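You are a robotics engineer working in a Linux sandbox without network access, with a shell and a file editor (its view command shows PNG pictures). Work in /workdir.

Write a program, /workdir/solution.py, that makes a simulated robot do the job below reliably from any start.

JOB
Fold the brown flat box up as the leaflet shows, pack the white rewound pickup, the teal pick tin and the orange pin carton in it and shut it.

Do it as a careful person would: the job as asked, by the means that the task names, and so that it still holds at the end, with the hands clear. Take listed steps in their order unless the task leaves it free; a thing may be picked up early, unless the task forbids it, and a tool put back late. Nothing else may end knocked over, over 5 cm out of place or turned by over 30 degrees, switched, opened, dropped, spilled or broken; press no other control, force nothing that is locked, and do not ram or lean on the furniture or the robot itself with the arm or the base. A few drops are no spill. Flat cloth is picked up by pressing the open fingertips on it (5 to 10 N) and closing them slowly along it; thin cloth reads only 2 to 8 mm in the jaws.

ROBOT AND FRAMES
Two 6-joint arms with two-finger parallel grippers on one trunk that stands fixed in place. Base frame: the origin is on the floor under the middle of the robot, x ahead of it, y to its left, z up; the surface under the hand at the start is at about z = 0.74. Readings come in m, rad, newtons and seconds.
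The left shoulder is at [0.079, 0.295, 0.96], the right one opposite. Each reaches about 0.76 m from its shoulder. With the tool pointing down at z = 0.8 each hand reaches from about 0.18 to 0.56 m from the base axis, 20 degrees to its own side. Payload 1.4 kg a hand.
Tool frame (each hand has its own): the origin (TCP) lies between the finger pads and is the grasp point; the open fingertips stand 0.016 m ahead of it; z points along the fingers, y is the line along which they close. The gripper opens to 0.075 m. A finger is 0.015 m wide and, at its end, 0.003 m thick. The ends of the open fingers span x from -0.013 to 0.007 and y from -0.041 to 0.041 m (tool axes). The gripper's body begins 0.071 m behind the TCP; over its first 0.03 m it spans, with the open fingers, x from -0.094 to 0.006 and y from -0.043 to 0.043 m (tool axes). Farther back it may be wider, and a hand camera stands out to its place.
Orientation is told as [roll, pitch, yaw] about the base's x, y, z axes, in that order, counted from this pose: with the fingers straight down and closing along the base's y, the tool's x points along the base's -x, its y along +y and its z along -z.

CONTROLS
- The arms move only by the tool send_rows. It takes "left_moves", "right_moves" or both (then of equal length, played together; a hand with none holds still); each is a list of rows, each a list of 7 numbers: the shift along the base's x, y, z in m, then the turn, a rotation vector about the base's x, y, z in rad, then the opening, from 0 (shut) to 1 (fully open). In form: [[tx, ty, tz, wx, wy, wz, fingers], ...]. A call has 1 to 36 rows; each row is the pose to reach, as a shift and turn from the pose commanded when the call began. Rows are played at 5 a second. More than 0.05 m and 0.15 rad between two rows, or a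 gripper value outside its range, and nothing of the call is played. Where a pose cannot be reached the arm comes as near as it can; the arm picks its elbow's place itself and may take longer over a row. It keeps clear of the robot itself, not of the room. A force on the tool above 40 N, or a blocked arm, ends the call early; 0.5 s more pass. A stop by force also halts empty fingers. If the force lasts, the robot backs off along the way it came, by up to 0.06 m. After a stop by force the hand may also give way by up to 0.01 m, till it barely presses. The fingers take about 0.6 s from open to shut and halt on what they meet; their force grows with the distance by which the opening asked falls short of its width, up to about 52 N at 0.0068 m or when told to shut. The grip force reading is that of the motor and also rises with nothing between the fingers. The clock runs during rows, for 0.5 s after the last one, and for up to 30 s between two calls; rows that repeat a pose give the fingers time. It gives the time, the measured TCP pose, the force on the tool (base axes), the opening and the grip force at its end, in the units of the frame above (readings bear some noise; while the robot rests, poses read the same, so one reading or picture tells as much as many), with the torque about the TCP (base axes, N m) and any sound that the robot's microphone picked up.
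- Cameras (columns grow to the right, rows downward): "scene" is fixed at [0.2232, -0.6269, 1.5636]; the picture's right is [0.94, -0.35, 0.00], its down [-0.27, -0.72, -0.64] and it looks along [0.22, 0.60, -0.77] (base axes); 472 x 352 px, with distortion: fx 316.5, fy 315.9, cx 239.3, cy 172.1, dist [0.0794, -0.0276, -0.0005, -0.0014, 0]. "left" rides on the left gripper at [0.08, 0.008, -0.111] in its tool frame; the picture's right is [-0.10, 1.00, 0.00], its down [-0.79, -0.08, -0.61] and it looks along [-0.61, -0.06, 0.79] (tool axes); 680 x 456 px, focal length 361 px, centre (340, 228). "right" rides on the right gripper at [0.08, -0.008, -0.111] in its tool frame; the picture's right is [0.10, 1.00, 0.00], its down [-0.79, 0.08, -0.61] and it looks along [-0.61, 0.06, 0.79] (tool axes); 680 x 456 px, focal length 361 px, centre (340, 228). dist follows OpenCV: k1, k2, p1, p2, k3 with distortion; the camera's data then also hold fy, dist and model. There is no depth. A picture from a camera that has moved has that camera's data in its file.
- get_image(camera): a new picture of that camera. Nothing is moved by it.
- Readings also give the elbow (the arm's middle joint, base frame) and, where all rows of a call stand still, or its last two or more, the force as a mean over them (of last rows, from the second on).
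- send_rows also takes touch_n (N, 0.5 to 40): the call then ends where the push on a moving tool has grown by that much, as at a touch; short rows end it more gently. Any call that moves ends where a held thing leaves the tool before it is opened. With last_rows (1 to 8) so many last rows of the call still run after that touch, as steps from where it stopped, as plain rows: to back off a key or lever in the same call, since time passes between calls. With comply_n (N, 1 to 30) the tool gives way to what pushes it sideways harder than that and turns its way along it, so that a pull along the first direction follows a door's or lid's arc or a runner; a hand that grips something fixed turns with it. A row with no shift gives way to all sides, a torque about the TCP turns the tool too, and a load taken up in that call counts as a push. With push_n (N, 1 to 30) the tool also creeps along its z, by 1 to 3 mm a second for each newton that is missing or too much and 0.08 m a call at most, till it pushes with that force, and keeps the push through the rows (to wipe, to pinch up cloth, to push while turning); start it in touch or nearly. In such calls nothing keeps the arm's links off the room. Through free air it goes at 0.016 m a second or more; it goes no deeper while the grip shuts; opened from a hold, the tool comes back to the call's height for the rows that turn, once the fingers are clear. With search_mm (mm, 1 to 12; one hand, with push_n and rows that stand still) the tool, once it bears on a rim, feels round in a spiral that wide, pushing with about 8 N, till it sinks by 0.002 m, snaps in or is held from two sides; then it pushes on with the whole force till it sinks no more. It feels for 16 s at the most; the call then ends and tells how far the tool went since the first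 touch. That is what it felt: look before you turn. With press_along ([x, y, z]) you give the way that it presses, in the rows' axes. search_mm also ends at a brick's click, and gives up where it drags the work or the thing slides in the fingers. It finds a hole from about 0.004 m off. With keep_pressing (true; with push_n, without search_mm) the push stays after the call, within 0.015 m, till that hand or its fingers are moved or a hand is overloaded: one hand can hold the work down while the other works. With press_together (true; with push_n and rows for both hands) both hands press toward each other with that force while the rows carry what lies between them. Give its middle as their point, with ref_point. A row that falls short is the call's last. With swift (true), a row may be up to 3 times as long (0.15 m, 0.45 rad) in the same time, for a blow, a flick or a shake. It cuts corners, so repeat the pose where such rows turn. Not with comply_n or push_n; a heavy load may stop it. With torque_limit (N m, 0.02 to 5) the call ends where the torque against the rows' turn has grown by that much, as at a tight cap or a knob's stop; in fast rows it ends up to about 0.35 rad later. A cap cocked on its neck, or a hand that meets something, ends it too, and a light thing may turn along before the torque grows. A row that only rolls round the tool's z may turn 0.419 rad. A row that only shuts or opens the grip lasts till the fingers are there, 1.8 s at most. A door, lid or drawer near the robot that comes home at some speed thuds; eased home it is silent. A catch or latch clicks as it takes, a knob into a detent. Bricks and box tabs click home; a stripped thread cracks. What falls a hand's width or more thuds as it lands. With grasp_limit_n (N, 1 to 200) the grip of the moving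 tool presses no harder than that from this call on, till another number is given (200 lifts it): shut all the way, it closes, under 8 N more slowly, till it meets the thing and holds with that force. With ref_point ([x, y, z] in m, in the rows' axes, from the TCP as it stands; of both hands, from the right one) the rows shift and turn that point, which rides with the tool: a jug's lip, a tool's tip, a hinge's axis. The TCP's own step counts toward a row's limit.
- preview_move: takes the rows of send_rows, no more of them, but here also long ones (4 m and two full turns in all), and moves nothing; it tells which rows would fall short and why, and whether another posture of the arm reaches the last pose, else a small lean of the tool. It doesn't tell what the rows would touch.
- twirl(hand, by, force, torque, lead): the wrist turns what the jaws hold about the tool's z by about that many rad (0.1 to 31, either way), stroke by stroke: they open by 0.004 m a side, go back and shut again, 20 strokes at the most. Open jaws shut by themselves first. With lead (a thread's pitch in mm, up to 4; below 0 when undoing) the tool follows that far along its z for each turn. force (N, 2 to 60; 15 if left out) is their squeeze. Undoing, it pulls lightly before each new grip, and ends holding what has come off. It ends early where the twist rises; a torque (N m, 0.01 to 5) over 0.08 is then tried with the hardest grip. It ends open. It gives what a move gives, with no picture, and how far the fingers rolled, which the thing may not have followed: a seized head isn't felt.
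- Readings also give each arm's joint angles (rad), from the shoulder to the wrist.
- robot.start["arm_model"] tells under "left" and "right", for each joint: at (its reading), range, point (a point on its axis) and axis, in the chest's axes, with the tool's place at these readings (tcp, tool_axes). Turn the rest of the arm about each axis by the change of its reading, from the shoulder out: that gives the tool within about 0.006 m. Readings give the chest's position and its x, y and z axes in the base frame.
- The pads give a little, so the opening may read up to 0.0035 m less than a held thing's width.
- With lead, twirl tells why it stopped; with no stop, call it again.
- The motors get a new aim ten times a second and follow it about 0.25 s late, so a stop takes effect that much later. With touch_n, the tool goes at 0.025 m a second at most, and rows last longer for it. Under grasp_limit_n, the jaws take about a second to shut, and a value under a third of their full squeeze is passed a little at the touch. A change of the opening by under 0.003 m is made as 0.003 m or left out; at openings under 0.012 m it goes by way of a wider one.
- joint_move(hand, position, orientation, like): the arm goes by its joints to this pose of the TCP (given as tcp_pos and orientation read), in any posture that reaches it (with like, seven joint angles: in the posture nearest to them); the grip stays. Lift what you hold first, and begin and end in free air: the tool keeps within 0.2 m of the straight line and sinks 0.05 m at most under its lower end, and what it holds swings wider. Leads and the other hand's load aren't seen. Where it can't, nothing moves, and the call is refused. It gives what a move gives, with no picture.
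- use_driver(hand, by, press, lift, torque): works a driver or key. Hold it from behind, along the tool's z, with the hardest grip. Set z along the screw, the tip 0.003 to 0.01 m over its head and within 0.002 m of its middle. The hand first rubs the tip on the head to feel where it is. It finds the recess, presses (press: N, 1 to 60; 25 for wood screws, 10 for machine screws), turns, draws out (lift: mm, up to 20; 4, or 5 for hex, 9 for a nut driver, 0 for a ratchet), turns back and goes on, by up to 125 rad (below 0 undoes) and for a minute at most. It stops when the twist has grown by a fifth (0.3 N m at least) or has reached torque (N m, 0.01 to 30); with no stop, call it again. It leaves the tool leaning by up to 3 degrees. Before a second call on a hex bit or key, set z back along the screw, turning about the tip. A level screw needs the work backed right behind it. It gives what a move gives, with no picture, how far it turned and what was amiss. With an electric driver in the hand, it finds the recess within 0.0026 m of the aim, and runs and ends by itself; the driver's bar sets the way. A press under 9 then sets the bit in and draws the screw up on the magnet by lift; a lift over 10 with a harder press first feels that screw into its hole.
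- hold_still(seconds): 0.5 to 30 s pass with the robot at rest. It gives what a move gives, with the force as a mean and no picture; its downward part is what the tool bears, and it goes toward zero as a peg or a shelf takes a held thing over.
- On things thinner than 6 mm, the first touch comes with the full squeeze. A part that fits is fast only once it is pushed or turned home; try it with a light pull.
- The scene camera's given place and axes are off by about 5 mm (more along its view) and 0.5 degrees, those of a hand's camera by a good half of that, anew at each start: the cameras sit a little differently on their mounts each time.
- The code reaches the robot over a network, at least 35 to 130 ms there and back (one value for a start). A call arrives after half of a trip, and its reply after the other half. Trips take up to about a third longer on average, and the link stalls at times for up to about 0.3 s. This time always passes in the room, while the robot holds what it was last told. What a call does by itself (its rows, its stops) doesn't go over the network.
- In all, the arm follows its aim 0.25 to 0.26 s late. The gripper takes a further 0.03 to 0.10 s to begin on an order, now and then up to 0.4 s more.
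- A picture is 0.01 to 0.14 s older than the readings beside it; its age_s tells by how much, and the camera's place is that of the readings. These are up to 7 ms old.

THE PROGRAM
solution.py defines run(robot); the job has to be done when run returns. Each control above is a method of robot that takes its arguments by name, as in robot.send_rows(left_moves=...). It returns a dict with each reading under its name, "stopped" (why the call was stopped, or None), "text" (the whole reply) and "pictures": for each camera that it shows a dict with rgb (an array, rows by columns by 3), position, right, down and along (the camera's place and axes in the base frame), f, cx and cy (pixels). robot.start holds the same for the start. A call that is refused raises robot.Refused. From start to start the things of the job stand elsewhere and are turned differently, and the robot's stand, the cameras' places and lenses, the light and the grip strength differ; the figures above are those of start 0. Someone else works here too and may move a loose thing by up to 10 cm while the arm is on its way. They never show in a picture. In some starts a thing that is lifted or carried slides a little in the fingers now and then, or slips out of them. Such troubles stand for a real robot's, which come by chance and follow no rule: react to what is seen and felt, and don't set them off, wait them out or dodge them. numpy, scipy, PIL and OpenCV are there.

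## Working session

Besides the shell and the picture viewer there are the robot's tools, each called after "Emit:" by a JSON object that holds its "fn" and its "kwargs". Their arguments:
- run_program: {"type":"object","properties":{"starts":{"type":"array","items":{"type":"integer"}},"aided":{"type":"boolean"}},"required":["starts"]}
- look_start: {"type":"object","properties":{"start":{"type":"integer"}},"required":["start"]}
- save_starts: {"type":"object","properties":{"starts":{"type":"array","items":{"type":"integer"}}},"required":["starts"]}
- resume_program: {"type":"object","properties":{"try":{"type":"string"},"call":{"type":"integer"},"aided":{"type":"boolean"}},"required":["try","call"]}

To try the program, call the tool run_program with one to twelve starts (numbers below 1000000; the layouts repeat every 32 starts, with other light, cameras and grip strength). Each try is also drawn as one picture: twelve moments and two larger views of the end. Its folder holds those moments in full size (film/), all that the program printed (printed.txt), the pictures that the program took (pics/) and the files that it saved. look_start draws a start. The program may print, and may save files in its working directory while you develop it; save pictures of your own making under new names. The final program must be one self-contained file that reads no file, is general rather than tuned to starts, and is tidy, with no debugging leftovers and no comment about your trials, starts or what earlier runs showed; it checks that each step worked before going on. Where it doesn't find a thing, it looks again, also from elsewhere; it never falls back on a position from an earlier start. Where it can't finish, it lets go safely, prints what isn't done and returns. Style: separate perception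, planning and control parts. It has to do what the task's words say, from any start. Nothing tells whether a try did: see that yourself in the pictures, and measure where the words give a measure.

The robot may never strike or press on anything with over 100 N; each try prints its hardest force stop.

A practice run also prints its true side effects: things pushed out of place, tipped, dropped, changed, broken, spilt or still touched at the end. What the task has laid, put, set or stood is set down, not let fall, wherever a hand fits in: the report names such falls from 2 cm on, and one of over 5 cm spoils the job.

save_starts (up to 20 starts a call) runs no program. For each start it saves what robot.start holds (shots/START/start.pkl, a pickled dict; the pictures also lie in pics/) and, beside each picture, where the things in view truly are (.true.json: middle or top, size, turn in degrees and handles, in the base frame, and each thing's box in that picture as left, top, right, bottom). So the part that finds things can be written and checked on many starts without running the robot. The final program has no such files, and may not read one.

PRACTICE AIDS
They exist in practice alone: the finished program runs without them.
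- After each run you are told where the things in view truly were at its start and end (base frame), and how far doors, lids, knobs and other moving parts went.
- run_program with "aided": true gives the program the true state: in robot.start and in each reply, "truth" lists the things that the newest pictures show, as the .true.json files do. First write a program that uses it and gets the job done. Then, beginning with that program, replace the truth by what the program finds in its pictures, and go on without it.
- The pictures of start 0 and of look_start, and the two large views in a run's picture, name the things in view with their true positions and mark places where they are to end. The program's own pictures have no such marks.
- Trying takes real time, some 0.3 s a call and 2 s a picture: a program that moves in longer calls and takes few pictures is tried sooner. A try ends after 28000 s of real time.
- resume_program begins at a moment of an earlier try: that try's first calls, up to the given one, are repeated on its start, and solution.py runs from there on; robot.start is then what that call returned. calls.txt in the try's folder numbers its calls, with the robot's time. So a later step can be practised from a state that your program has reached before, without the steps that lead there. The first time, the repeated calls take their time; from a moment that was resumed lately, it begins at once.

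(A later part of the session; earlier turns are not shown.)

```bash
cd /workdir && cat dev/p3_job.py
```

```text
from p2_ctl import *  # DEV
# ============================================================================
# Planning: hand paths in the box's frame, in mm, degrees and newtons
# ============================================================================

SIDE_OF = {"left": -1, "right": 1}
OTHER = {"left": "right", "right": "left"}
SHUT_FINGERS = finger_edges()
UPRIGHT = 91.0


def cos_sin(degrees):
    return np.cos(degrees * DEG), np.sin(degrees * DEG)


def parked(hand):
    side = SIDE_OF[hand]
    return Way(hand_pose((0.29, -side * 0.32, 0.94), side * 0.3), 0.0)


def within_reach(chain, view, resort):
    """The pose nearest to a view, on the way to a comfortable one, that the arm reaches."""
    poses = [blend(view, resort, share) for share in np.arange(0, 1.01, 0.05)]
    return poses[int(np.argmax(chain.slack(np.array(poses)) > 0.015))]


def survey_views(chain, hand, centre):
    """Views of the blank and of the table round it, in postures that differ in every joint."""
    out = -SIDE_OF[hand]
    x, y = np.clip(centre[0], 0.35, 0.47), centre[1]
    views = [hand_pose((x - 0.07, y + out * 0.03, 0.92)),
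             hand_pose((x - 0.06, y + out * 0.03, 0.87), -out * 0.3, (-0.35, 0)),
             hand_pose((x - 0.04, y - out * 0.04, 0.87), out * 0.7, (0, out * 0.3)),
             hand_pose((x - 0.03, y + out * 0.10, 0.89), -out * 0.9, (0, out * 0.15)),
             hand_pose((x + 0.03, y + out * 0.08, 0.89), -out * 1.5),
             hand_pose((x - 0.10, y + out * 0.19, 0.92), -out * 0.1, (0.3, 0))]
    return [Way(within_reach(chain, view, hand_pose((0.33, out * 0.2, 0.9))), OPENING) for view in views]


def box_view(chain, hand, box, spot, width=0.0):
    """A view across the box from the hand's own side, with the fingertips at a spot (mm)."""
    out = -SIDE_OF[hand]
    tip = apply(box, np.array(spot) * MM * (-out * np.sign(-box[1, 0]), 1, 1))
    view = hand_pose(tip, wrap(yaw_of(box) + np.pi / 2, np.pi) - out * np.pi / 2)
    return Way(within_reach(chain, view, hand_pose((0.34, out * 0.15, tip[2]), -out * 1.0)), width)


def search_points(last):
    """Where to look for an item, beginning round the place where it was last seen."""
    ring = last + np.array([(0, 0, 0), (-0.09, 0, 0), (0, 0.1, 0), (0, -0.1, 0)])
    grid = [np.array([x, y, TABLE_Z]) for x, y in product((0.25, 0.42), (-0.3, -0.12, 0.12, 0.3))]
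    return [*ring, *sorted(grid, key=lambda point: np.linalg.norm(point - last))]


def table_view(chain, hand, point):
    """A view of the table round a point."""
    outward = unit((point - chain.points[0]) * (1, 1, 0))
    view = hand_pose((*(point - 0.015 * outward)[:2], TABLE_Z + 0.18), np.arctan2(outward[1], outward[0]))
    resort = hand_pose((*(chain.points[0] + 0.33 * outward)[:2], TABLE_Z + 0.18), yaw_of(view) + np.pi, -0.2 * outward[:2])
    return Way(within_reach(chain, view, resort), OPENING)


class Site:
    """The box's place, with an extra lean of the hand and a shift toward the lid that ease the reach."""

    def __init__(self, box, ease=(0.0, 0.0, 0.0)):
        self.box, self.ease = box, np.array(ease, float)

    def way(self, tip, heading=0.0, lean=(0.0, 0.0), effort=(0.0, 0.0, 0.0), width=0.0, finger=0.0, tilt=0.0):
        """A waypoint for a fingertip. At heading 0 the fingers' slanted edges face the lid.

        After its lean, the hand's top is tilted toward the box's front.
        """
        tip = (tip + self.ease[2] * Y) * MM
        hand = about(tip, tilt * DEG * X) @ hand_pose(tip, (heading + 90) * DEG, (self.ease[:2] + lean) * DEG, finger * MM)
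        return Way(self.box @ hand, width * MM, self.box[:3, :3] @ np.array(effort, float))

    def lifted(self, height):
        return Site(pose(height * MM * Z) @ self.box, self.ease)

    def tip_of(self, arm, finger=0.0):
        return apply(inverse(self.box) @ arm.tool, TIP + finger * MM * Y) / MM

    def against(self, name, angles, spot, heading=0.0, lean=(0.0, 0.0), push=0.0, gap=0.0):
        """The shut fingers on a panel's outer face, with their tips over a spot of the flat blank."""
        frame = panel_frames({key: angle * DEG for key, angle in angles.items()})[name]
        tip, inward = apply(frame, np.array([*spot, 0.0]) * MM) / MM, frame[:3, 2]
        fingers = apply(self.way(tip, heading, lean).pose, SHUT_FINGERS)
        shift = min(outer_gap(name, self.box @ frame, fingers) / MM, 0.0) - gap
        return self.way(tip + shift * inward, heading, lean, push * inward)


def raised(way, height):
    return Way(pose(height * MM * Z) @ way.pose, way.width, way.effort)


def steps(first, last, size):
    return np.linspace(first, last, int(round(abs(last - first) / size)) + 1)


class Hold:
    """The other hand's shut fingers, which press the box on the mat and lean away from the working hand."""

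    SPOTS = {  # step: spot, force, heading, lean outward and forward
        "side": ((50, 0, 2), 17, 0, (20, 0)),
        "front ear": ((55, 140, 2), 12, 0, (20, -10)),
        "back ear": ((55, -10, 2), 12, 0, (20, 0)),
        "catch": ((30, 2, 2), 17, 30, (28, 0)),
        "roll": ((40, 16, 2), 16, 32, (25, 0)),
        "wing": ((50, 150, 2), 17, 0, (20, -22)),
        "shut": ((86, -49, 47), 14, -56, (37, -10)),
    }

    def __init__(self, site, hand, step):
        (x, y, self.level), self.force, heading, lean = self.SPOTS[step]
        side = SIDE_OF[hand]
        self.site, self.hand, self.spot = site, hand, np.array([side * x, y])
        self.heading, self.lean = side * heading, (side * lean[0], lean[1])

    def over(self, height, shift=(0.0, 0.0)):
        return self.site.way((*(self.spot + shift), height), self.heading, self.lean)

    def down(self, counter=(0.0, 0.0)):
        return self.site.way((*self.spot, self.level), self.heading, self.lean, (*counter, -self.force))

    def set_down(self):
        """They touch before they press, since the told pose of a pressing hand lies aside of its true one."""
        return [self.over(100), self.over(self.level + 10), self.over(self.level - 2), self.down()]

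    def lift_off(self, *outward):
        side = SIDE_OF[self.hand]
        return [self.over(self.level)] + [self.over(self.level + 1.2 * shift, (side * shift, 0)) for shift in outward]

    def bears(self, arm):
        return self.site.tip_of(arm)[2] > self.level - 14


class Flap:
    """A side or a wing that lies flat, to be folded up and over by one hand's shut fingers."""

    KINDS = {  # hinge, depth, the crease's moment, the peak angle, the usual lean
        "side": ((96.5, 0), 43.4, 180, 160, 0),
        "wing": ((92, 166), 35.5, 210, 164, -22),
    }
    PRESS, CATCH = 13.0, 38.0

    def __init__(self, site, hand, kind):
        hinge, self.depth, self.moment, self.peak, lean = self.KINDS[kind]
        self.site, self.lean = site, np.array([0, lean])
        self.hinge, self.inward = np.array([SIDE_OF[hand] * hinge[0], hinge[1], 1.5]), -SIDE_OF[hand] * X

    def way(self, ahead, up, lean=0.0, effort=(0.0, 0.0)):
        return self.site.way(self.hinge + ahead * self.inward + up * Z, 0.0, self.lean - lean * self.inward[:2],
                             effort[0] * self.inward + effort[1] * Z)

    def tip(self, arm):
        return self.site.tip_of(arm)

    def place_of(self, arm):
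        offset = self.tip(arm) - self.hinge
        return offset @ self.inward, offset[2]

    def gap(self, arm):
        """How far the fingertips are short of where they would be if they pressed on the flat panel's edge."""
        return 3.5 - self.depth - self.place_of(arm)[0]

    def sliding(self, gap, up, press=0.0, down=0.0):
        """The upright fingers beside the flat panel's edge."""
        return self.way(3.5 - self.depth - gap, up - 1.5, 0, (press, -down))

    def caught(self, start, angle):
        """The free edge sticks to the fingertips by friction and goes with them along its arc."""
        c, s = cos_sin(angle)
        lift, press = self.moment / self.depth * min(1.0, angle / 20), self.PRESS - 1
        return self.way(start[0] + self.depth * (1 - c), start[1] + self.depth * s, 0,
                        (press * c + lift * s, lift * c - press * s))

    def turned(self, start, arm):
        """The angle by which the fingertips have gone round the hinge."""
        ahead, up = np.subtract(self.place_of(arm), start)
        return np.arctan2(up, self.depth - ahead) / DEG

    def on_edge(self, angle, share, lean=28.0):
        """The free edge rests on the leaning fingers' face, pressed toward the hinge so that it doesn't slip."""
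        (c, s), (lean_c, lean_s) = cos_sin(angle), cos_sin(lean)
        above_tip = np.interp(angle, [30, 60], [9, 15])
        half, lift = 2.5 + 0.16 * above_tip, share * self.moment / self.depth
        press = share * np.interp(angle, [20, 65], [6, 0])
        return self.way(-self.depth * c - 1.5 * s + above_tip * lean_s - half * lean_c,
                        self.depth * s - 1.5 * c - above_tip * lean_c - half * lean_s,
                        lean, (lift * s + press * c, lift * c - press * s))

    def on_face(self, angle, push=0.0):
        """The fingertips push on the outer face."""
        c, s = cos_sin(angle)
        lean, radius = np.interp(angle, [80, 110], [28, 10]), self.depth - np.interp(angle, [110, 150], [15, 10])
        stand_off = 1.5 + 2.5 * abs(cos_sin(angle + lean - 90)[0])
        return self.way(-radius * c - stand_off * s, radius * s - stand_off * c, lean, (push * s, push * c))

    def hook_and_turn(self, rest):
        """Gets under the edge of a panel that rests at an angle, and takes it far past upright.

        The crease resists fully only from about twice that angle on.
        """
        def share(angle):
            return np.interp(angle, [35, 60], [0.85, 0.65]) * np.clip((angle - rest) / (0.9 * rest), 0, 1)

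        push = self.moment / (self.depth - 8)
        return ([self.sliding(11, 0.6 * self.depth), self.way(-self.depth - 10, 4, 28), self.on_edge(17, 0)]
                + [self.on_edge(angle, share(angle)) for angle in steps(21, 75, 6)]
                + [self.on_face(angle, share(angle) * push) for angle in steps(80, 130, 12)]
                + [self.on_face(angle, np.interp(angle, [130, self.peak], [share(130) * push, 14]))
                   for angle in steps(135, self.peak, 6)])

    def let_back(self):
        return [self.on_face(angle) for angle in steps(self.peak - 10, 70, 20)] + [self.way(-25, 75, 20)]


def ear_way(site, hand, stroke, angle, push=0.0):
    """The shut fingers low on a standing ear, leaning away from it so that they don't tilt the side.

    The wrist can't follow a front ear in one go, so that takes a first and a second stroke. Its site's lean toward the
    lid is turned into one along the ear, which keeps the hand off the robot's chest just as well.
    """
    side, end, extra = SIDE_OF[hand], stroke.split()[0], max(site.ease[1], 0)
    if stroke == "back":
        heading, lean = 0.0, (side * np.interp(angle, [60, 120], [24, -4]), 0.0)
    elif stroke == "front first":
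        c, s = cos_sin(np.clip(angle, 0, 40))
        heading, lean = -side * np.clip(angle, 0, 40), (side * 20 * c, -20 * s - extra)
    else:
        c, s = cos_sin(angle)
        slope = np.interp(angle, [2, 20, 50, 90], [35, 30, 18, 14])
        along = np.interp(angle, [2, 24, 40, 70, 110], np.array([0, 14, 14, 11, 0]) + extra * np.array([0.5, 0.5, 1, 1, 0]))
        heading, lean = side * min(180 - angle, 130), (side * (slope * c + along * s), along * c - slope * s - extra)
    return site.against(f"{hand} {end} ear", {f"{hand} side": 88, f"{hand} {end} ear": angle},
                        (side * 108, 91 if end == "back" else -92), heading, lean, push)


class Front:
    """The front wall with its top and the inner wall, which are raised together and then rolled in."""

    HINGE, MOMENT, RADIUS = -56.6, 330.0, 75.0
    PRESS, JAWS = 7.0, 72.0

    def __init__(self, site, hand):
        self.site, self.side = site, SIDE_OF[hand]
        self.inward = -self.side * X

    def by_edge(self, angle, gap, up, effort):
        """The pad of the outer finger faces the inner wall's side edge, so much above it.

        The hand is nearly upright for the first bite; after that it is canted so that the other finger stays off the card.
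        """
        (c, s), cant = cos_sin(angle), np.interp(angle, [2, 12], [6, 17]) - min(up, 0)
        tip = (self.side * (91.7 + gap - 0.33 * effort[0]), self.HINGE - 6 - self.RADIUS * c + up * s, self.RADIUS * s + up * c)
        return self.site.way(tip, -self.side * (3 + cant * s), (self.side * cant * c, 0),
                             np.array(effort) * (-self.side, 1, 1), self.JAWS, -self.side * self.JAWS / 2)

    def tip(self, arm):
        return self.site.tip_of(arm, -self.side * self.JAWS / 2)

    def gap(self, arm):
        """How far that pad is short of where it would be if it pressed on the edge."""
        return self.side * self.tip(arm)[0] - 87.0

    def sliding(self, gap, up, press=0.0, down=0.0):
        return raised(self.by_edge(0, gap, 0, (press, 0, -down)), up)

    def caught(self, angle, up, press=PRESS, away=0.0):
        """The edge sticks to the pad and goes with it along its arc."""
        c, s = cos_sin(angle)
        lift = 0.8 * self.MOMENT / self.RADIUS * min(1.0, angle / 14) * (press > 0)
        return self.by_edge(angle, away, up, (press, lift * s, lift * c))

    def behind(self, y, z, effort=(0.0, 0.0), width=0.0):
        """The jaws across the wall, with the tip of the finger that is nearer to the lid at a point."""
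        return self.site.way((self.side * 36, y, z), self.side * 90, (self.side * 20, 0), (0, *effort), width,
                             -self.side * width / 2)

    def pushed_up(self, angle, push=0.0):
        c, s = cos_sin(angle)
        return self.behind(self.HINGE - 91 * c - 1.5 * s - 4.7, 91 * s - 1.5 * c - 12, (push * s, push * c))

    def rolled(self, roll, push, slack=None):
        """A fingertip on the inner wall's face. With slack, the other finger is that far from the front wall."""
        top = min(max(roll / 2, roll - 12), 90)
        frame = panel_frames({"front": 91 * DEG, "top": top * DEG, "inner": (roll - top) * DEG})["inner"]
        _, y, z = apply(frame, np.array([0, -139.5, 0]) * MM) / MM
        y -= 2.5 * np.clip((100 - roll) / 20, 0, 1)
        effort = push * frame[1:3, 2] * (np.clip((90 - roll) / 30, 0, 1), 1)
        return self.behind(y, z, effort, 0.0 if slack is None else max(0.0, y + 58.1 + slack))

    def astride(self, z, width, down_force=0.0):
        return self.behind(-53.2 + width / 2, z, (0, -down_force), width)

    def on_top(self, z, down_force=0.0):
        """The shut fingertips aslant across the finished wall's top."""
        return self.site.way((self.side * 30, -52, z), self.side * 50, (self.side * 8, 0), (0, 0, -down_force))


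def clamp_way(site, hand, height, width, down_force=0.0):
    """The jaws across the finished front wall, near the hand's own end of it."""
< truncated lines 305-440 >
...d toward the lid, perhaps with a shift, and how much they bother
        "side": ([(0, lean) for lean in (0, -8, 8, -16, 16, -24, 24, -32)], 0.5),
        "side edge": ([(0, lean) for lean in (0, -8, -16, -24, -32)], 0.4),
        "wing": ([(0, lean) for lean in (0, -7, 8, -13, 16)], 0.5),
        "wing edge": ([(0, lean) for lean in (0, -7, 8, -13, 16)], 0.5),
        "front ear": ([(0, 0), (0, -7), (0, 8), (7, 0), (0, -13), (7, -7), (0, 16)], 1.5),
        "back ear": ([(0, 0), (0, -7), (7, 0), (0, -13), (7, -7), (7, -14)], 2.0),
        "catch": ([(0, lean) for lean in (0, 7, -8, -15)], 1.5),
        "roll": ([(0, 0), (7, 0), (-7, 0)], 1.5),
        "carry": ([(0, lean) for lean in (0, -8, 8, -16, 16, -24, 24, -32)], 0.15),
        "hold": (HOLDING, 0.25),
        "side hold": (HOLDING + [(-10, lean, shift) for lean in (0, 14, 22) for shift in (25, 45)], 0.25),
    }

    def __init__(self, step, hand, holding=False):
        kind = step if not holding or step in ("back", "shut") else "side hold" if step == "side" else "hold"
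        eases, bother = self.EASES.get(kind, ([(0, 0)], 0))
        self.hand, self.eases = hand, np.array([(*ease, 0)[:3] for ease in eases]) * (SIDE_OF[hand], 1, 1)
        self.bother = bother * dot(self.eases, self.eases) / 100
        ways = [(holding_ways if holding else key_ways)(step, Site(np.eye(4), ease), hand) for ease in self.eases]
        self.poses = np.array([[way.pose for way in some] + [way.strained() for way in some if way.effort.any()]
                               for some in ways])
        points = np.concatenate([apply(way.pose, hand_points(way.width)) for way in ways[0]])
        outside = (np.abs(points[:, 0]) > 0.09) | (np.abs(points[:, 1] - 0.04) > 0.14)
        self.points = np.r_[[[0, 0, 0.1]], lowest_of(points[outside & (points[:, 2] < 0.13)], 12 * MM)]

    def costs(self, chains, boxes):
        """For each pose of the box and each lean, how awkward the role is."""
        slack = chains[self.hand].slack(boxes[:, None, None] @ self.poses).min(-1)
        return self.bother + shortfall(slack, 12 * MM)

    def site(self, chains, *boxes):
        return Site(boxes[0], self.eases[self.costs(chains, np.array(boxes)).max(0).argmin()])


def shortfall(margin, wanted):
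    return (np.maximum(wanted - margin, 0) / (4 * MM)) ** 2


def lowest_of(points, cell):
    points = points[points[:, 2].argsort()]
    return points[np.unique(np.round(points[:, :2] / cell), axis=0, return_index=True)[1]]


@lru_cache(None)
def roles_of(step, hand):
    """The working hand's role in a step and the other hand's; for a flat panel also that of catching its edge."""
    roles = [Role(step, hand)] + ([] if step == "carry" else [Role(step, OTHER[hand], True)])
    return roles + ([Role(step + " edge", hand)] if step in Flap.KINDS else [])


def box_points(angles, spacing):
    """Points all over the box's panels, in its frame."""
    frames, points = panel_frames({name: angle * DEG for name, angle in angles.items()}), []
    for name, panel in PANELS.items():
        low, high = panel.outline.min(0) / MM, panel.outline.max(0) / MM
        grid = block((*low, 1.5), (*high, 1.5), spacing)
        middle = panel.outline.mean(0)
        points.append(apply(frames[name], grid[within(middle + 1.001 * (panel.outline - middle), grid)]))
    return np.concatenate(points)


class Layout:
    """What lies round the box, and where the box should lie so that the arms can do the steps to come."""

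    ITEM_HEIGHT = 18 * MM
    CARRY_COST = 6.0
    BEAM = 0.17
    LIFT, CANT = 34.0, 10.0

    def __init__(self, chains, table, items, berth=0.0):
        self.chains, self.table = chains, table
        self.to_fixed = (distance_transform_edt(~table.taken) - distance_transform_edt(table.taken)) * table.CELL
        self.to_items = np.min([np.ones(table.taken.shape)] + [ITEMS[name].distance(apply(inverse(place), table.ground)) - berth
                                                              for name, place in items.items()], 0)

    def room(self, frames, points):
        """For each frame, how far its points stay from the items and from all else, which slopes up from its foot."""
        placed = frames[:, :3, :3] @ points.T + frames[:, :3, 3:]
        cells = tuple(np.moveaxis(self.table.cells(placed.swapaxes(1, 2)), -1, 0))
        over = placed[:, 2] - TABLE_Z - self.ITEM_HEIGHT
        return np.minimum(self.to_fixed[cells] + np.maximum(over, 0) / 2, np.maximum(self.to_items[cells], over)).min(1)

    def step_costs(self, boxes, steps, hand):
        return sum(role.costs(self.chains, boxes).min(1) + shortfall(self.room(boxes, role.points), 8 * MM)
                   for step in steps for role in roles_of(step, hand))

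    def first_hand(self, box):
        """The hand that can best fold a side where the blank lies, and then move the blank by it."""
        if box[0, 1] > 0:
            return min(HANDS, key=lambda hand: self.step_costs(box[None], ("side", "carry"), hand)[0])
        return min(HANDS, key=lambda hand: self.step_costs(facing(box)[None], ("side",), hand)[0] + self.best_turn(box, hand)[0])

    def lying_costs(self, boxes, outline):
        """The box has to lie clear of other things, with its whole floor on the table."""
        corners = boxes[:, 0] @ np.array([(96.5, -56.6, 0, 1000), (-96.5, -56.6, 0, 1000)]).T * MM
        return shortfall(corners.min(1) - self.table.edge, 2 * MM) + shortfall(self.room(boxes, outline), 13 * MM)

    def stage_costs(self, boxes, stages):
        """Each stage is some steps and the hands of which one is to do them. Later ones count less."""
        costs = [np.min([self.step_costs(boxes, steps, hand) for hand in hands], 0) for steps, hands in stages]
        return costs[0] + 0.5 * sum(np.minimum(cost, 2 * self.CARRY_COST) for cost in costs[1:])

    def carry_costs(self, box, boxes, hand):
        grip = roles_of("carry", hand)[0]
        way = np.linalg.norm(boxes[:, :2, 3] - box[:2, 3], axis=1) + 0.15 * np.linalg.norm(boxes[:, 0, :2] - box[0, :2], axis=1)
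        return np.maximum(grip.costs(self.chains, boxes), grip.costs(self.chains, box[None])).min(1) + way / 0.04

    def best_place(self, box, angles, stages, carriers):
        """The pose to take the box to and the hand that does it, or None if it lies well enough."""
        outline = lowest_of(box_points(angles, 10), 16 * MM)
        staying = (self.lying_costs(box[None], outline) + self.stage_costs(box[None], stages))[0]
        if staying < self.CARRY_COST:
            return None
        best = np.array([0.38, box[1, 3], -90 * DEG])
        for spacing, counts in (((0.02, 0.02, 10 * DEG), (6, 7, 5)), ((0.007, 0.007, 3 * DEG), (2, 2, 2))):
            grid = np.meshgrid(*[np.arange(-count, count + 1) for count in counts])
            places = best + np.stack(grid, -1).reshape(-1, 3) * spacing
            boxes = np.array([on_table(*place) for place in places])
            costs = self.lying_costs(boxes, outline)
            chosen = costs < max(25, np.sort(costs)[20])
            places, boxes = places[chosen], boxes[chosen]
            carrying = np.array([self.carry_costs(box, boxes, hand) for hand in carriers])
            costs = costs[chosen] + self.stage_costs(boxes, stages) + carrying.min(0) + self.CARRY_COST
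            best = places[costs.argmin()]
        return (on_table(*best), carriers[carrying[:, costs.argmin()].argmin()]) if costs.min() < staying else None

    def best_turn(self, box, hand):
        """How a hand swings a blank that lies the wrong way round over the items, ten degrees at a time.

        Gives how awkward that is, and the sites on the way.
        """
        outline = lowest_of(box_points({OTHER[hand] + " side": 90}, 10), 16 * MM)
        middle, lift = np.array([0, 45 * MM, 0]), pose(self.LIFT * MM * Z)
        start = apply(box, middle)[:2]
        spots = start + np.array(list(product(np.arange(-0.14, 0.17, 0.014), np.arange(-0.14, 0.15, 0.02))))
        strides = (np.linalg.norm(spots[:, None] - spots, axis=-1) / 0.035) ** 2
        eases = np.array(list(product([0], range(-24, 25, 8), (-25, 0, 25))))
        grips = np.array([lifting_way(Site(np.eye(4), ease), hand, 22, 0, self.CANT).pose for ease in eases])
        totals = (shortfall(self.chains[hand].slack(box @ grips), 12 * MM) + 0.002 * eases[:, 1] ** 2
                  + (np.linalg.norm(spots - start, axis=1)[:, None] / 0.02) ** 2)
        trail, ends = [], []
        for turned in range(0, 200, 10):
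            boxes = np.array([on_table(*spot, yaw_of(box) + SIDE_OF[hand] * turned * DEG) for spot in spots]) @ pose(-middle)
            to_robot = (boxes[:, 0, :3] @ outline.T).min(1) + boxes[:, 0, 3] - self.BEAM
            coming = totals[None] + strides[..., None]
            trail.append((boxes, coming.argmin(1)))
            totals = (coming.min(1) + 0.4 * shortfall(self.chains[hand].slack(lift @ boxes[:, None] @ grips), 10 * MM)
                      + shortfall(np.minimum(self.room(lift @ boxes, outline), to_robot), 12 * MM)[:, None])
            if boxes[0, 0, 1] > 0.5:
                lying = self.lying_costs(boxes, outline) + roles_of("carry", OTHER[hand])[0].costs(self.chains, boxes).min(1)
                costs = totals + 2 * lying[:, None] - 4 * boxes[0, 0, 1]
                ends.append((costs.min(), len(trail), *np.unravel_index(costs.argmin(), costs.shape)))
        cost, count, spot, ease = min(ends)
        sites = []
        for boxes, came_from in trail[count - 1::-1]:
            sites.insert(0, Site(boxes[spot], eases[ease]))
            spot = came_from[spot, ease]
        return cost, [Site(box, eases[ease])] + sites


def out_of_the_way(name, place):
    """Whether an item, at a place in the box's frame, leaves room for the lid's wings and flap."""
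    x, y, _ = apply(place, ITEMS[name].coloured).T / MM
    return np.abs(x).max() < 84 and -38 < y.min() and y.max() < 54


class Packing:
    """How a hand takes an item from where it lies to a place in the box."""

    PLACES = {"carton": (-12, 5), "tin": (46, 4), "pickup": (-56, 6)}
    TIP_HEIGHT = 4 * MM
    PUT_PLAY = 8 * MM

    def __init__(self, layout, box, angles, name, place, packed):
        self.layout, self.box, self.name, self.item, self.place = layout, box, name, ITEMS[name], place
        walls = box_points(angles, 3)
        others = [apply(box @ place, ITEMS[other].surface()) for other, place in packed.items()]
        self.obstacles = cKDTree(np.concatenate([apply(box, walls[walls[:, 2] > 2 * CARD])] + others))
        self.inside = over_floor(box, place[:3, 3])
        self.pick_play = 14 * MM if self.inside else 26 * MM
        self.slot = self.free_slot()

    def free_slot(self):
        """The item's own place, or as near to it as the other items allow."""
        x, y = self.PLACES[self.name]
        shifts = np.arange(-120, 121, 4)
        slots = np.array([pose(np.array([x + shift, y, 3]) * MM, turn(90 * DEG * Z)) for shift in shifts])
        gaps = self.obstacles.query([apply(self.box @ slot, self.item.surface()) for slot in slots])[0].min(1)
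        fits = [out_of_the_way(self.name, slot) for slot in slots]
        return self.box @ slots[np.where(fits, shortfall(gaps, 14 * MM) + np.abs(shifts) / 20, np.inf).argmin()]

    def grasps(self):
        """The ways to hold the item: how awkward each is, the opening, and the tool's poses that are alike."""
        round_item = self.item.length == self.item.width
        for across, width in [(0, self.item.width)] + [(90, self.item.length)] * (self.name == "carton"):
            for lean, cant in product((0, 10, 18, 26, 35, -10), (0, -7, 7)):
                tool = hand_pose(self.TIP_HEIGHT * Z, 0.0, (-lean * DEG, cant * DEG))
                turns = np.arange(across, 360, 20 if round_item else 180) * DEG
                yield ((lean / 20) ** 2 + (cant / 4) ** 2 + across / 90, width * MM,
                       np.array([pose(rotation=turn(angle * Z)) @ tool for angle in turns]))

    def clearance(self, tools, points):
        placed = (tools[:, :3, :3] @ points.T + tools[:, :3, 3:]).swapaxes(1, 2)
        gaps = self.obstacles.query(placed, distance_upper_bound=20 * MM)[0].min(1) - CARD / 2
        return np.minimum(gaps, self.layout.room(tools, points))

    def pose_costs(self, hand, tools, width, wanted):
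        chain = self.layout.chains[hand]
        costs = shortfall(np.minimum(chain.slack(tools), chain.slack(pose(60 * MM * Z) @ tools)), 12 * MM)
        reached = costs < 10
        points = hand_points(width)
        costs[reached] += 3 * shortfall(np.minimum(*(self.clearance(pose(height * MM * Z) @ tools[reached], points)
                                                     for height in (0, 45))), wanted)
        rest = ready_way(self.box, hand).pose[:3, 0]
        return np.where(reached, costs + 0.5 * (1 - tools[:, :3, 0] @ rest), np.inf)

    def routes(self, hand, pick, put):
        """Ways from pick to put, the lowest first."""
        if self.inside:
            yield from ([pose(height * MM * Z) @ tool for tool in (pick, put)] for height in (12, 28))
            return
        beside = apply(self.box, np.array([SIDE_OF[hand] * 175, -10, 0]) * MM)
        for (low, high), turned in product(((28, 58), (60, 60), (125, 125)), (0.5, 0.0, 1.0)):
            via = blend(pick, put, turned)
            via[:3, 3] += beside + (self.TIP_HEIGHT + high * MM) * Z - apply(via, TIP)
            yield [pose(low * MM * Z) @ pick, via, pose((high * MM - CARD) * Z) @ put]

    def is_clear(self, hand, route, put, width):
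        points = np.r_[hand_points(width), apply(inverse(put) @ self.slot, self.item.surface())]
        tools = np.array([blend(a, b, share) for a, b in zip(route, route[1:]) for share in np.linspace(0, 1, 10)])
        return self.layout.chains[hand].slack(tools).min() > 0 and self.clearance(tools, points).min() > 6 * MM

    def plan(self):
        """The hand, the item's width in it, the tool's poses at both ends and the route between them; or None."""
        options = []
        for hand, (bother, width, tools) in product(HANDS, self.grasps()):
            picks, puts = self.place @ tools, self.slot @ tools
            pick_costs = self.pose_costs(hand, picks, min(width + self.pick_play, OPENING), 8 * MM)
            if np.isfinite(pick_costs).any():
                put_costs = self.pose_costs(hand, puts, width + self.PUT_PLAY, 7 * MM)
                options += [(bother + pick_costs[i] + put_costs[k], hand, width, picks[i], puts[k])
                            for i in pick_costs.argsort()[:2] for k in put_costs.argsort()[:2]]
        for cost, hand, width, pick, put in sorted(options, key=lambda option: option[0])[:25]:
            for route in self.routes(hand, pick, put) if cost < 40 else ():
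                if self.is_clear(hand, route, put, width):
                    self.cost = cost  # DEV
                    return hand, width, pick, put, route
        return None
```

```bash
cd /workdir && sed -n 1,400p dev/p4_run.py
```

```text
from p3_job import *  # DEV
# ============================================================================
# The job, step by step
# ============================================================================

ATTEMPTS = 7
SET_TIME = 4.5
FULL_GRIP = 200
ALL_ROUND = np.arange(0, 360, 5)
LATCHED = {"left side": 90, "right side": 90, "left front ear": 90, "right front ear": 90,
           "front": 89.5, "top": 81, "inner": 98}
SPRUNG_OPEN = {"back": 48, "lid": 48, "flap": 66}
VIEWS = {"side": (70, 0, 150), "ears": (70, 0, 150), "catch": (70, -60, 165), "roll": (70, -60, 165),
         "wing": (70, 120, 150), "back": (110, 100, 185), "shut": (120, 0, 170)}
FOLDS = {  # step: for each of its folds, the angles that it may have and those at which it is done
    "side": {"{} side": ((0, 120), (78, 112)), "{} front ear": ((-60, 10), (-60, 10)), "{} back ear": ((-60, 10), (-60, 10))},
    "ears": {"{} side": ((60, 112), (82, 112)), "{} front ear": ((-60, 110), (72, 104)), "{} back ear": ((-60, 110), (70, 104))},
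    "catch": {"front": ((0, 80), (36, 95))},
    "roll": {"front": ((0, 100), (82, 100)), "top": ((0, 100), (65, 100)), "inner": ((0, 110), (60, 110))},
    "wing": {"{} wing": ((0, 124), (86, 124))},
    "back": {"back": ((0, 70), (30, 70)), "lid": ((-12, 20), (-20, 32)), "flap": ((0, 100), (52, 100))},
    "shut": {"back": ((20, 92), (80, 100)), "lid": ((-10, 96), (82, 110))},
}


def apart(first, second):
    """How far two poses of the box differ at its ends."""
    return np.linalg.norm(first[:2, 3] - second[:2, 3]) + 0.12 * abs(wrap(yaw_of(first) - yaw_of(second)))


class Job:
    def __init__(self, robot):
        self.rig = Rig(robot)
        self.chains = {hand: arm.chain for hand, arm in self.rig.arms.items()}
        self.box, self.table = None, None
        self.angles, self.last_seen, self.items, self.packed = {}, {}, {}, {}
        self.stages, self.tried = [], defaultdict(list)
        self.latched = self.lid_creased = False

    def note(self, *args):  # DEV
        pass  # DEV

    def ck(self, *args):  # DEV
        pass  # DEV

    def record(self, *args):  # DEV
        pass  # DEV

    @property
    def layout(self):
        return Layout(self.chains, self.table, self.items)

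    def own(self, hand):
        """The box's end that lies at a hand's side; and the other way round."""
        return hand if self.box[0, 1] > 0 else OTHER[hand]

    # ---- Looking

    def survey(self):
        """Finds the blank, and from close views of it how each arm's true pose differs from its readings."""
        rig = self.rig
        shots = [rig.shot_of(camera, picture) for camera, picture in rig.robot.start["pictures"].items()]
        rig.move(**{hand: [parked(hand)] for hand in HANDS}, step=0.045)
        for _ in range(ATTEMPTS):
            fits = self.view_blank(search_box(shots, on_table(0.4, 0.03, 0.0), {}, 0.26, ALL_ROUND, 0.006))
            self.box = calibrate(rig, [fit for fit in fits if fit.share > 0.6 and fit.count > 50])
            print("fits", [(fit.count, round(fit.share, 2)) for fit in fits])  # DEV
            if self.box is not None:
                break
            shots = [rig.look("scene")] + [fit.shot for fit in fits[-6:]]
        else:
            raise GiveUp("the flat box isn't to be found")
        print("box", self.box[:2, 3] / MM, yaw_of(self.box) / DEG)  # DEV
        shots = [fit.shot for fit in fits]
        for shot in shots:
            shot.camera = rig.arms[shot.hand].true_camera(shot)
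        for name in ITEMS:
            if not self.spot(name, shots):
                self.find(name)
        self.table = Table(shots, self.box, self.items)
        print("items", {name: (place[:2, 3] / MM).round() for name, place in self.items.items()}, self.table.edge)  # DEV

    def view_blank(self, guess):
        """Fits the flat blank to pictures from several postures of each arm."""
        fits = []
        for hand in HANDS:
            for view in survey_views(self.chains[hand], hand, guess[:2, 3]):
                self.rig.move(**{hand: [view]}, step=0.04, rest=1)
                shot = self.rig.look(hand)
                fit = fit_blank(shot, search_box([shot], guess, {}, 0.05, np.arange(-12, 13, 2)))
                if fit.share < 0.6:
                    fit = max(fit, fit_blank(shot, search_box([shot], guess, {}, 0.14, ALL_ROUND, 0.006)), key=BoxFit.merit)
                if fit.share > 0.8:
                    guess = on_table(*fit.box[:2, 3], yaw_of(fit.box))
                fits.append(fit)
            self.rig.move(**{hand: [parked(hand)]}, step=0.04)
        return fits

    def spot(self, name, shots):
        """Notes where an item lies, if the pictures show it within the arms' reach."""
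        sightings = [sighting for shot in shots for sighting in sight(shot, name, self.box)
                     if sighting.pose[0, 3] < 0.78 and abs(sighting.pose[1, 3]) < 0.44]
        if sightings:
            self.items[name] = min(sightings, key=lambda sighting: sighting.doubt).pose
        return bool(sightings)

    def find(self, name):
        """Looks over the table for an item."""
        for point in search_points(self.items.get(name, self.box)[:3, 3]) + [self.box[:3, 3]]:
            hand = min(HANDS, key=lambda hand: np.linalg.norm((point - self.chains[hand].points[0])[:2]))
            self.park(OTHER[hand])
            self.rig.fly({hand: table_view(self.chains[hand], hand, point)}, rest=1)
            if self.spot(name, [self.rig.look(hand)]):
                return
        raise GiveUp(f"the {name} isn't to be found")

    def inspect(self, hand, step, doubts=None):
        """Looks across the box and reads its pose and its folds anew, from another view if the first is poor."""
        doubts = {name: span for name, span in (doubts or {}).items() if not (self.latched and name in LATCHED)}
        loose = [name for name in self.angles if not (self.latched and name in LATCHED)]
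        spot, guesses = np.array(VIEWS[step]), [self.last_seen] + [{**self.angles, **SPRUNG_OPEN}] * ("lid" in doubts)
        for looker, shift in ((hand, (0, 0, 0)), (hand, (40, 0, 60)), (OTHER[hand], (20, 0, 40))):
            if looker != hand:
                self.stand_by(hand)
            view = box_view(self.chains[looker], looker, self.box, spot + shift, OPENING * (step == "shut"))
            self.rig.fly({looker: view}, rest=1, grip=FULL_GRIP)
            shot = self.rig.look(looker)
            fit = read_box(shot, self.box, self.angles, loose, doubts)
            for angles in guesses:
                if (fit.share < 0.9 or "lid" in doubts) and angles != self.angles:
                    fit = max(fit, read_box(shot, self.box, angles, loose, doubts), key=BoxFit.merit)
            self.record(step, loose, doubts, fit)  # DEV
            if looker != hand:
                self.stand_by(looker)
            if fit.count >= 40 and fit.share >= 0.55:
                break
        else:
            raise GiveUp("the box isn't to be seen")
        self.box = on_table(*fit.box[:2, 3], yaw_of(fit.box))
        self.angles.update({name: fit.angles[name] / DEG for name in doubts})
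        self.last_seen = dict(self.angles)
        for name in list(self.items):
            self.spot(name, [shot])
        return shot

    def doubts(self, hand, step):
        """The folds that a step works on, with the angles that they may have."""
        spans = {name.format(self.own(hand)): span for name, (span, _) in FOLDS[step].items()}
        return {**spans, "lid": (-10, 70)} if step == "back" and self.lid_creased else spans

    def lacking(self, hand, step):
        """The folds of a step that aren't as they should be."""
        wanted = {name.format(self.own(hand)): span for name, (_, span) in FOLDS[step].items()}
        return [name for name, (low, high) in wanted.items() if not low <= self.angles.get(name, 0) <= high]

    # ---- Getting ready for a step

    def stand_by(self, *hands):
        self.rig.fly({hand: Way(within_reach(self.chains[hand], ready_way(self.box, hand).pose, parked(hand).pose))
                      for hand in hands})

    def park(self, *hands):
        self.rig.fly({hand: parked(hand) for hand in hands})

    def withdraw(self):
        """Lets go of whatever the hands hold or press, and takes them clear of the box."""
        rig = self.rig
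        widths = {hand: min(arm.width + 14 * MM, OPENING) if arm.width > 1.5 * MM else 0.0 for hand, arm in rig.arms.items()}
        rig.move(**{hand: [Way(arm.tool, arm.grip * OPENING)] for hand, arm in rig.arms.items()}, strict=False)
        rig.move(**{hand: [Way(None, widths[hand])] for hand in HANDS}, rest=2, grip=FULL_GRIP, strict=False)
        for hand, arm in rig.arms.items():
            below = TABLE_Z + 0.13 - apply(arm.tool, TIP)[2]
            if below > 0:
                back = backed_off(Way(arm.tool), 25)
                rig.move(**{hand: [back, raised(back, max(below / MM - 20, 0))]}, step=0.015, strict=False)
        self.stand_by(*HANDS)

    def sites(self, step, hand):
        print("  eases", step, [(role.site(self.chains, facing(self.box)).ease.tolist(), round(role.costs(self.chains, facing(self.box)[None]).min(), 1)) for role in roles_of(step, hand)])  # DEV
        return [role.site(self.chains, facing(self.box)) for role in roles_of(step, hand)]

    def arrange(self, stages, berth=0.0):
        """Takes the box to where some stages are within reach, with a berth round the items, unless it lies well enough."""
        carriers = [hand for hand in HANDS if 70 < self.angles.get(hand + " side", 0) < 115]
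        if carriers and self.box[0, 1] < 0.45:
            self.turn_round(OTHER[carriers[0]])
        layout = Layout(self.chains, self.table, self.items, berth)
        move = layout.best_place(self.box, self.angles, stages, carriers) if carriers else None
        if move:
            self.stand_by(*HANDS)
            self.carry(*move)

    def carry(self, goal, hand):
        """Draws the box over the mat by a standing side."""
        rig, grip = self.rig, roles_of("carry", hand)[0]
        print("carry", hand, goal[:2, 3] / MM, yaw_of(goal) / DEG)  # DEV
        self.inspect(hand, "side")
        site = grip.site(self.chains, self.box, goal)
        rig.move(**{hand: [carrying_way(site, hand, height, 40) for height in (110, 70, 22)]})
        rig.move(**{hand: [carrying_way(site, hand, 22, 0)]}, rest=3, grip=25)
        self.note("gripped", hand)  # DEV
        sites = [Site(blend(self.box, goal, share), site.ease) for share in np.linspace(0, 1, 7)]
        rig.move(**{hand: [carrying_way(site, hand, 27, 0) for site in sites] + [carrying_way(sites[-1], hand, 22, 0)]},
                 step=0.012, swing=0.06, rest=1)
        self.note("drawn", hand)  # DEV
        rig.move(**{hand: [carrying_way(sites[-1], hand, height, 36) for height in (22, 22, 110)]}, grip=FULL_GRIP)
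        self.box = goal
        self.stand_by(hand)

    def turn_round(self, hand):
        """Lifts a blank that lies the wrong way round by its standing side, and sets it down with the lid away."""
        rig, side = self.rig, SIDE_OF[hand]
        self.park(OTHER[hand])
        self.inspect(hand, "side")
        self.ck("turn")  # DEV
        first, *sites = self.layout.best_turn(self.box, hand)[1]
        rig.move(**{hand: [lifting_way(first, hand, height, 40) for height in (110, 70, 22)]})
        rig.move(**{hand: [lifting_way(first, hand, 22)]}, rest=3, grip=40)
        self.note("gripped", hand)  # DEV
        held = inverse(lifting_way(first, hand, 22).pose) @ self.box
        try:
            rig.move(**{hand: [lifting_way(site, hand, 27) for site in (first, sites[0])]}, step=0.012, retries=0)
            rig.move(**{hand: [lifting_way(sites[0], hand, 22 + Layout.LIFT, 0, Layout.CANT)]}, step=0.012, swing=0.06, retries=0, rest=2)  # DEV
            self.note("lifted", hand)  # DEV
            rig.move(**{hand: [lifting_way(site, hand, 22 + Layout.LIFT, 0, Layout.CANT) for site in sites]},
                     step=0.012, swing=0.06, retries=0)
            self.note("turned", hand)  # DEV
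            rig.move(**{hand: [lifting_way(sites[-1], hand, 22)]}, step=0.008, retries=0, rest=1)
        finally:
            place = rig.arms[hand].tool @ held
            self.box = on_table(*place[:2, 3], yaw_of(place))
        self.note("down", hand)  # DEV
        rig.move(**{hand: [lifting_way(sites[-1], hand, height, 36) for height in (22, 22, 110)]}, grip=FULL_GRIP)
        self.stand_by(hand)

    def approach(self, step, ends, in_doubt):
        """Sees to it that the box lies where a step can be done, and gives the hand for it, which has had a look."""
        steps = self.stages[0][0]
        for _ in range(ATTEMPTS):
            self.arrange([(steps, ends), *self.stages[1:]])
            layout, before = self.layout, self.box
            hand = min(map(self.own, ends), key=lambda hand: layout.step_costs(facing(before)[None], steps, hand)[0])
            self.stand_by(OTHER[hand])
            self.inspect(hand, step, self.doubts(hand, step) if in_doubt else {})
            if apart(before, self.box) < 15 * MM:
                break
        return hand

    # ---- Folding

    def touch_mat(self, hand, panel, hold):
        """Sets the fingertips down beside a panel. Its site takes on the height at which this hand finds the mat.

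        Gives the height that they have in it, which is below zero where the panel overhangs the table.
        """
        rig, arm = self.rig, self.rig.arms[hand]
        touch = [panel.sliding(11, -2, 0, down) for down in (0, 9, 9, 3)]
        rig.move(**{hand: [panel.sliding(11, 100), panel.sliding(11, 12)], hold.hand: [hold.over(100), hold.over(12)]})
        rig.move(**{hand: touch, hold.hand: hold.set_down()[2:]}, step=0.008)
        self.note("touch", hand)  # DEV
        height = panel.tip(arm)[2]
        if height > 7:
            raise Setback("the fingertips came down on something")
        if apply(panel.site.box, panel.tip(arm) * MM)[0] < self.table.edge + 4 * MM:
            return height
        if height < -3:
            rig.move(**{hand: [raised(way, height) for way in touch[1:]]})
            self.note("touch2", hand)  # DEV
        panel.site = panel.site.lifted(panel.tip(arm)[2])
        return 0.0

    def meet_edge(self, hand, panel, hold):
        """Slides the fingertips over the mat against a flat panel's edge.

        Friction may leave them high on the edge, so they ease off and press down once more before they bite.
        """
        rig, arm = self.rig, self.rig.arms[hand]
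        height, press = self.touch_mat(hand, panel, hold), panel.PRESS
        counter = hold.down(-0.5 * press * panel.inward[:2])
        rig.move(**{hand: [panel.sliding(11, height, 0, 0.15 * press), panel.sliding(5, height, 3, 0.23 * press),
                           panel.sliding(0, height, press, 0.38 * press)], hold.hand: [hold.down()] * 2 + [counter]}, step=0.005)
        self.note("push", hand)  # DEV
        for down in (0.15 * press, -1, -4):
            if panel.gap(arm) > 3:
                rig.move(**{hand: [panel.sliding(0, height, press, down)]})
                self.note("eased", hand)  # DEV
        if abs(panel.gap(arm)) > 7:
            raise Setback("the fingertips didn't meet the edge")
        rig.move(**{hand: [panel.sliding(0, height, *effort) for effort in ((2, 1), (2, 9), (press, 9), (press, 3))]})
        self.note("bite", hand)  # DEV
        if abs(panel.gap(arm)) > 7:
            raise Setback("the fingertips rode over the edge")

    def catch_flap(self, hand, flap):
        """Lifts a flat panel by the friction on its edge. Gives the angle at which it will rest."""
        rig, arm = self.rig, self.rig.arms[hand]
        start, aim = flap.place_of(arm), 0.0
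        for _ in range(3):
            short = flap.CATCH - flap.turned(start, arm)
            if short > 2:
                rig.move(**{hand: [flap.caught(start, angle) for angle in steps(aim, aim + short + 3, 6)]}, rest=3)
                aim += short + 3
                self.note(f"caught {aim:.0f} {flap.turned(start, arm):.0f}", hand)  # DEV
        if not 30 < flap.turned(start, arm) < 80:
            raise Setback("the fingertips lost the edge")
        return 0.47 * flap.turned(start, arm)

    def fold_flap(self, hand, kind):
        """Creases a flat side or wing far past upright, so that it springs back to upright."""
        site, held, at_edge = self.sites(kind, hand)
        rig, flat, hold, end = self.rig, Flap(at_edge, hand, kind), Hold(held, OTHER[hand], kind), self.own(hand)
        rest = self.angles.get(f"{end} {kind}", 0)
        if rest < 12:
            self.meet_edge(hand, flat, hold)
            rest = self.catch_flap(hand, flat)
        else:
            self.touch_mat(hand, flat, hold)
        flap = Flap(Site(flat.site.box, site.ease), hand, kind)
        rig.move(**{hand: [flat.sliding(11, 0.6 * flat.depth), *flap.hook_and_turn(rest)], hold.hand: [hold.down()]}, step=0.012)
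        self.note("peak", hand)  # DEV
        rig.wait(SET_TIME)
        rig.move(**{hand: flap.let_back()})
        rig.move(**{hold.hand: [hold.over(2), hold.over(85)]})
        self.stand_by(hold.hand)
        self.angles[f"{end} {kind}"] = 0.58 * flap.peak
        if kind == "side":
            self.angles.update({end + " front ear": -42, end + " back ear": -42})

    def turn_ears(self, hand):
        rig, side, lacking = self.rig, SIDE_OF[hand], self.lacking(hand, "ears")
        if hand + " front ear" in lacking:
            site, held = self.sites("front ear", hand)
            hold, angle = Hold(held, OTHER[hand], "front ear"), self.angles[hand + " front ear"]
            rig.move(**{hand: [site.way((side * 125, -70, 100))], hold.hand: hold.set_down()})
            if angle < 14:
                self.ear_stroke(site, hand, "front first", angle - 12, 66, 10)
            self.ear_stroke(site, hand, "front second", max(angle - 12, 4), 148, 70)
            rig.move(**{hand: [site.way((side * 125, 0, 85))], hold.hand: [hold.over(2), hold.over(70)]})
        site, held = self.sites("back ear", hand)
        hold = Hold(held, OTHER[hand], "back ear")
        rig.move(**{hand: [site.way((side * 125, 0, 85))], hold.hand: hold.set_down()})
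        if hand + " back ear" in lacking:
            self.ear_stroke(site, hand, "back", self.angles[hand + " back ear"] - 12, 143, 60)
        nudge = [site.against(hand + " side", {hand + " side": angle}, (side * 128, 0), 0, (side * 20, 0), push)
                 for angle, push in ((70, 0), (94, 1.5))]
        rig.move(**{hand: [raised(nudge[0], 45), *nudge, nudge[1], nudge[0], raised(nudge[0], 50)]}, step=0.02)
        rig.move(**{hold.hand: [hold.over(2), hold.over(85)]})
        self.stand_by(hold.hand)
        self.angles.update({hand + " side": 90, hand + " front ear": 86, hand + " back ear": 84})

    def ear_stroke(self, site, hand, stroke, first, peak, last):
        start = ear_way(site, hand, stroke, first)
        self.rig.move(**{hand: [raised(start, 50), start] + [ear_way(site, hand, stroke, angle, 1.4)
                                                              for angle in steps(first + 10, peak, 14)]})
        self.note(stroke, hand)  # DEV
        if peak > 90:
            self.rig.wait(SET_TIME - 1)
        back = [ear_way(site, hand, stroke, angle) for angle in steps(peak - 15, last, 20)]
        self.rig.move(**{hand: back + [raised(back[-1], 50)]})

    def lift_front(self, hand):
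        """Raises the front wall, its top and the inner wall as one, so that they stay about half way up."""
        site, held = self.sites("catch", hand)
        rig, arm, front, hold = self.rig, self.rig.arms[hand], Front(site, hand), Hold(held, OTHER[hand], "catch")
        first = self.angles.get("front", 0)
        if first < 7:
            self.meet_edge(hand, front, hold)
            first, up = 0, front.tip(arm)[2]
        else:
            up = -5
            start = front.caught(first, up, 0, 12)
            rig.move(**{hand: [raised(start, 80), start], hold.hand: hold.set_down()})
            rig.move(**{hand: [front.caught(first, up, 0, 2), front.caught(first, up)],
                        hold.hand: [hold.down(-0.5 * front.PRESS * front.inward[:2])]}, step=0.008)
        self.note("hooked", hand)  # DEV
        rig.move(**{hand: [front.caught(angle, up) for angle in (*steps(first, first + 15, 3), *steps(first + 21, 86, 6))]})
        self.note("up", hand)  # DEV
        if abs(front.gap(arm)) > 12:
            raise Setback("the finger lost the inner wall's edge")
        rig.wait(SET_TIME - 1)
        away = front.caught(48, up, 0, 14)
        rig.move(**{hand: [front.caught(angle, up, 5) for angle in (74, 62, 48)] + [front.caught(48, up, 0), away, raised(away, 70)],
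                    hold.hand: [hold.down()]})
        rig.move(**{hold.hand: [hold.over(2), hold.over(90)]})
        self.stand_by(hold.hand)
        self.angles["front"] = 46

    def roll_front(self, hand):
        site, held = self.sites("roll", hand)
        rig, side, front, hold = self.rig, SIDE_OF[hand], Front(site, hand), Hold(held, OTHER[hand], "roll")
        first = min(self.angles["front"] - 6, 40)
        start = front.pushed_up(first)
        rig.move(**{hand: [raised(start, 85), start], hold.hand: hold.set_down()})
        rig.move(**{hand: [front.pushed_up(angle, np.interp(angle, [40, 75], [0, 2.5])) for angle in steps(first + 7, 88, 8)]
                    + [front.rolled(roll, 5) for roll in steps(10, 50, 10)]
                    + [front.rolled(roll, 6, 6) for roll in steps(60, 100, 10)]})
        self.note("rolled", hand)  # DEV
        rig.move(**{hold.hand: [hold.over(2), hold.over(15), hold.over(55, (-side * 20, 14)), hold.over(80, (-side * 90, 24))]})
        rig.move(**{hand: [front.rolled(roll, 7, 2) for roll in steps(110, 130, 10)]})
        self.note("r130", hand)  # DEV
```

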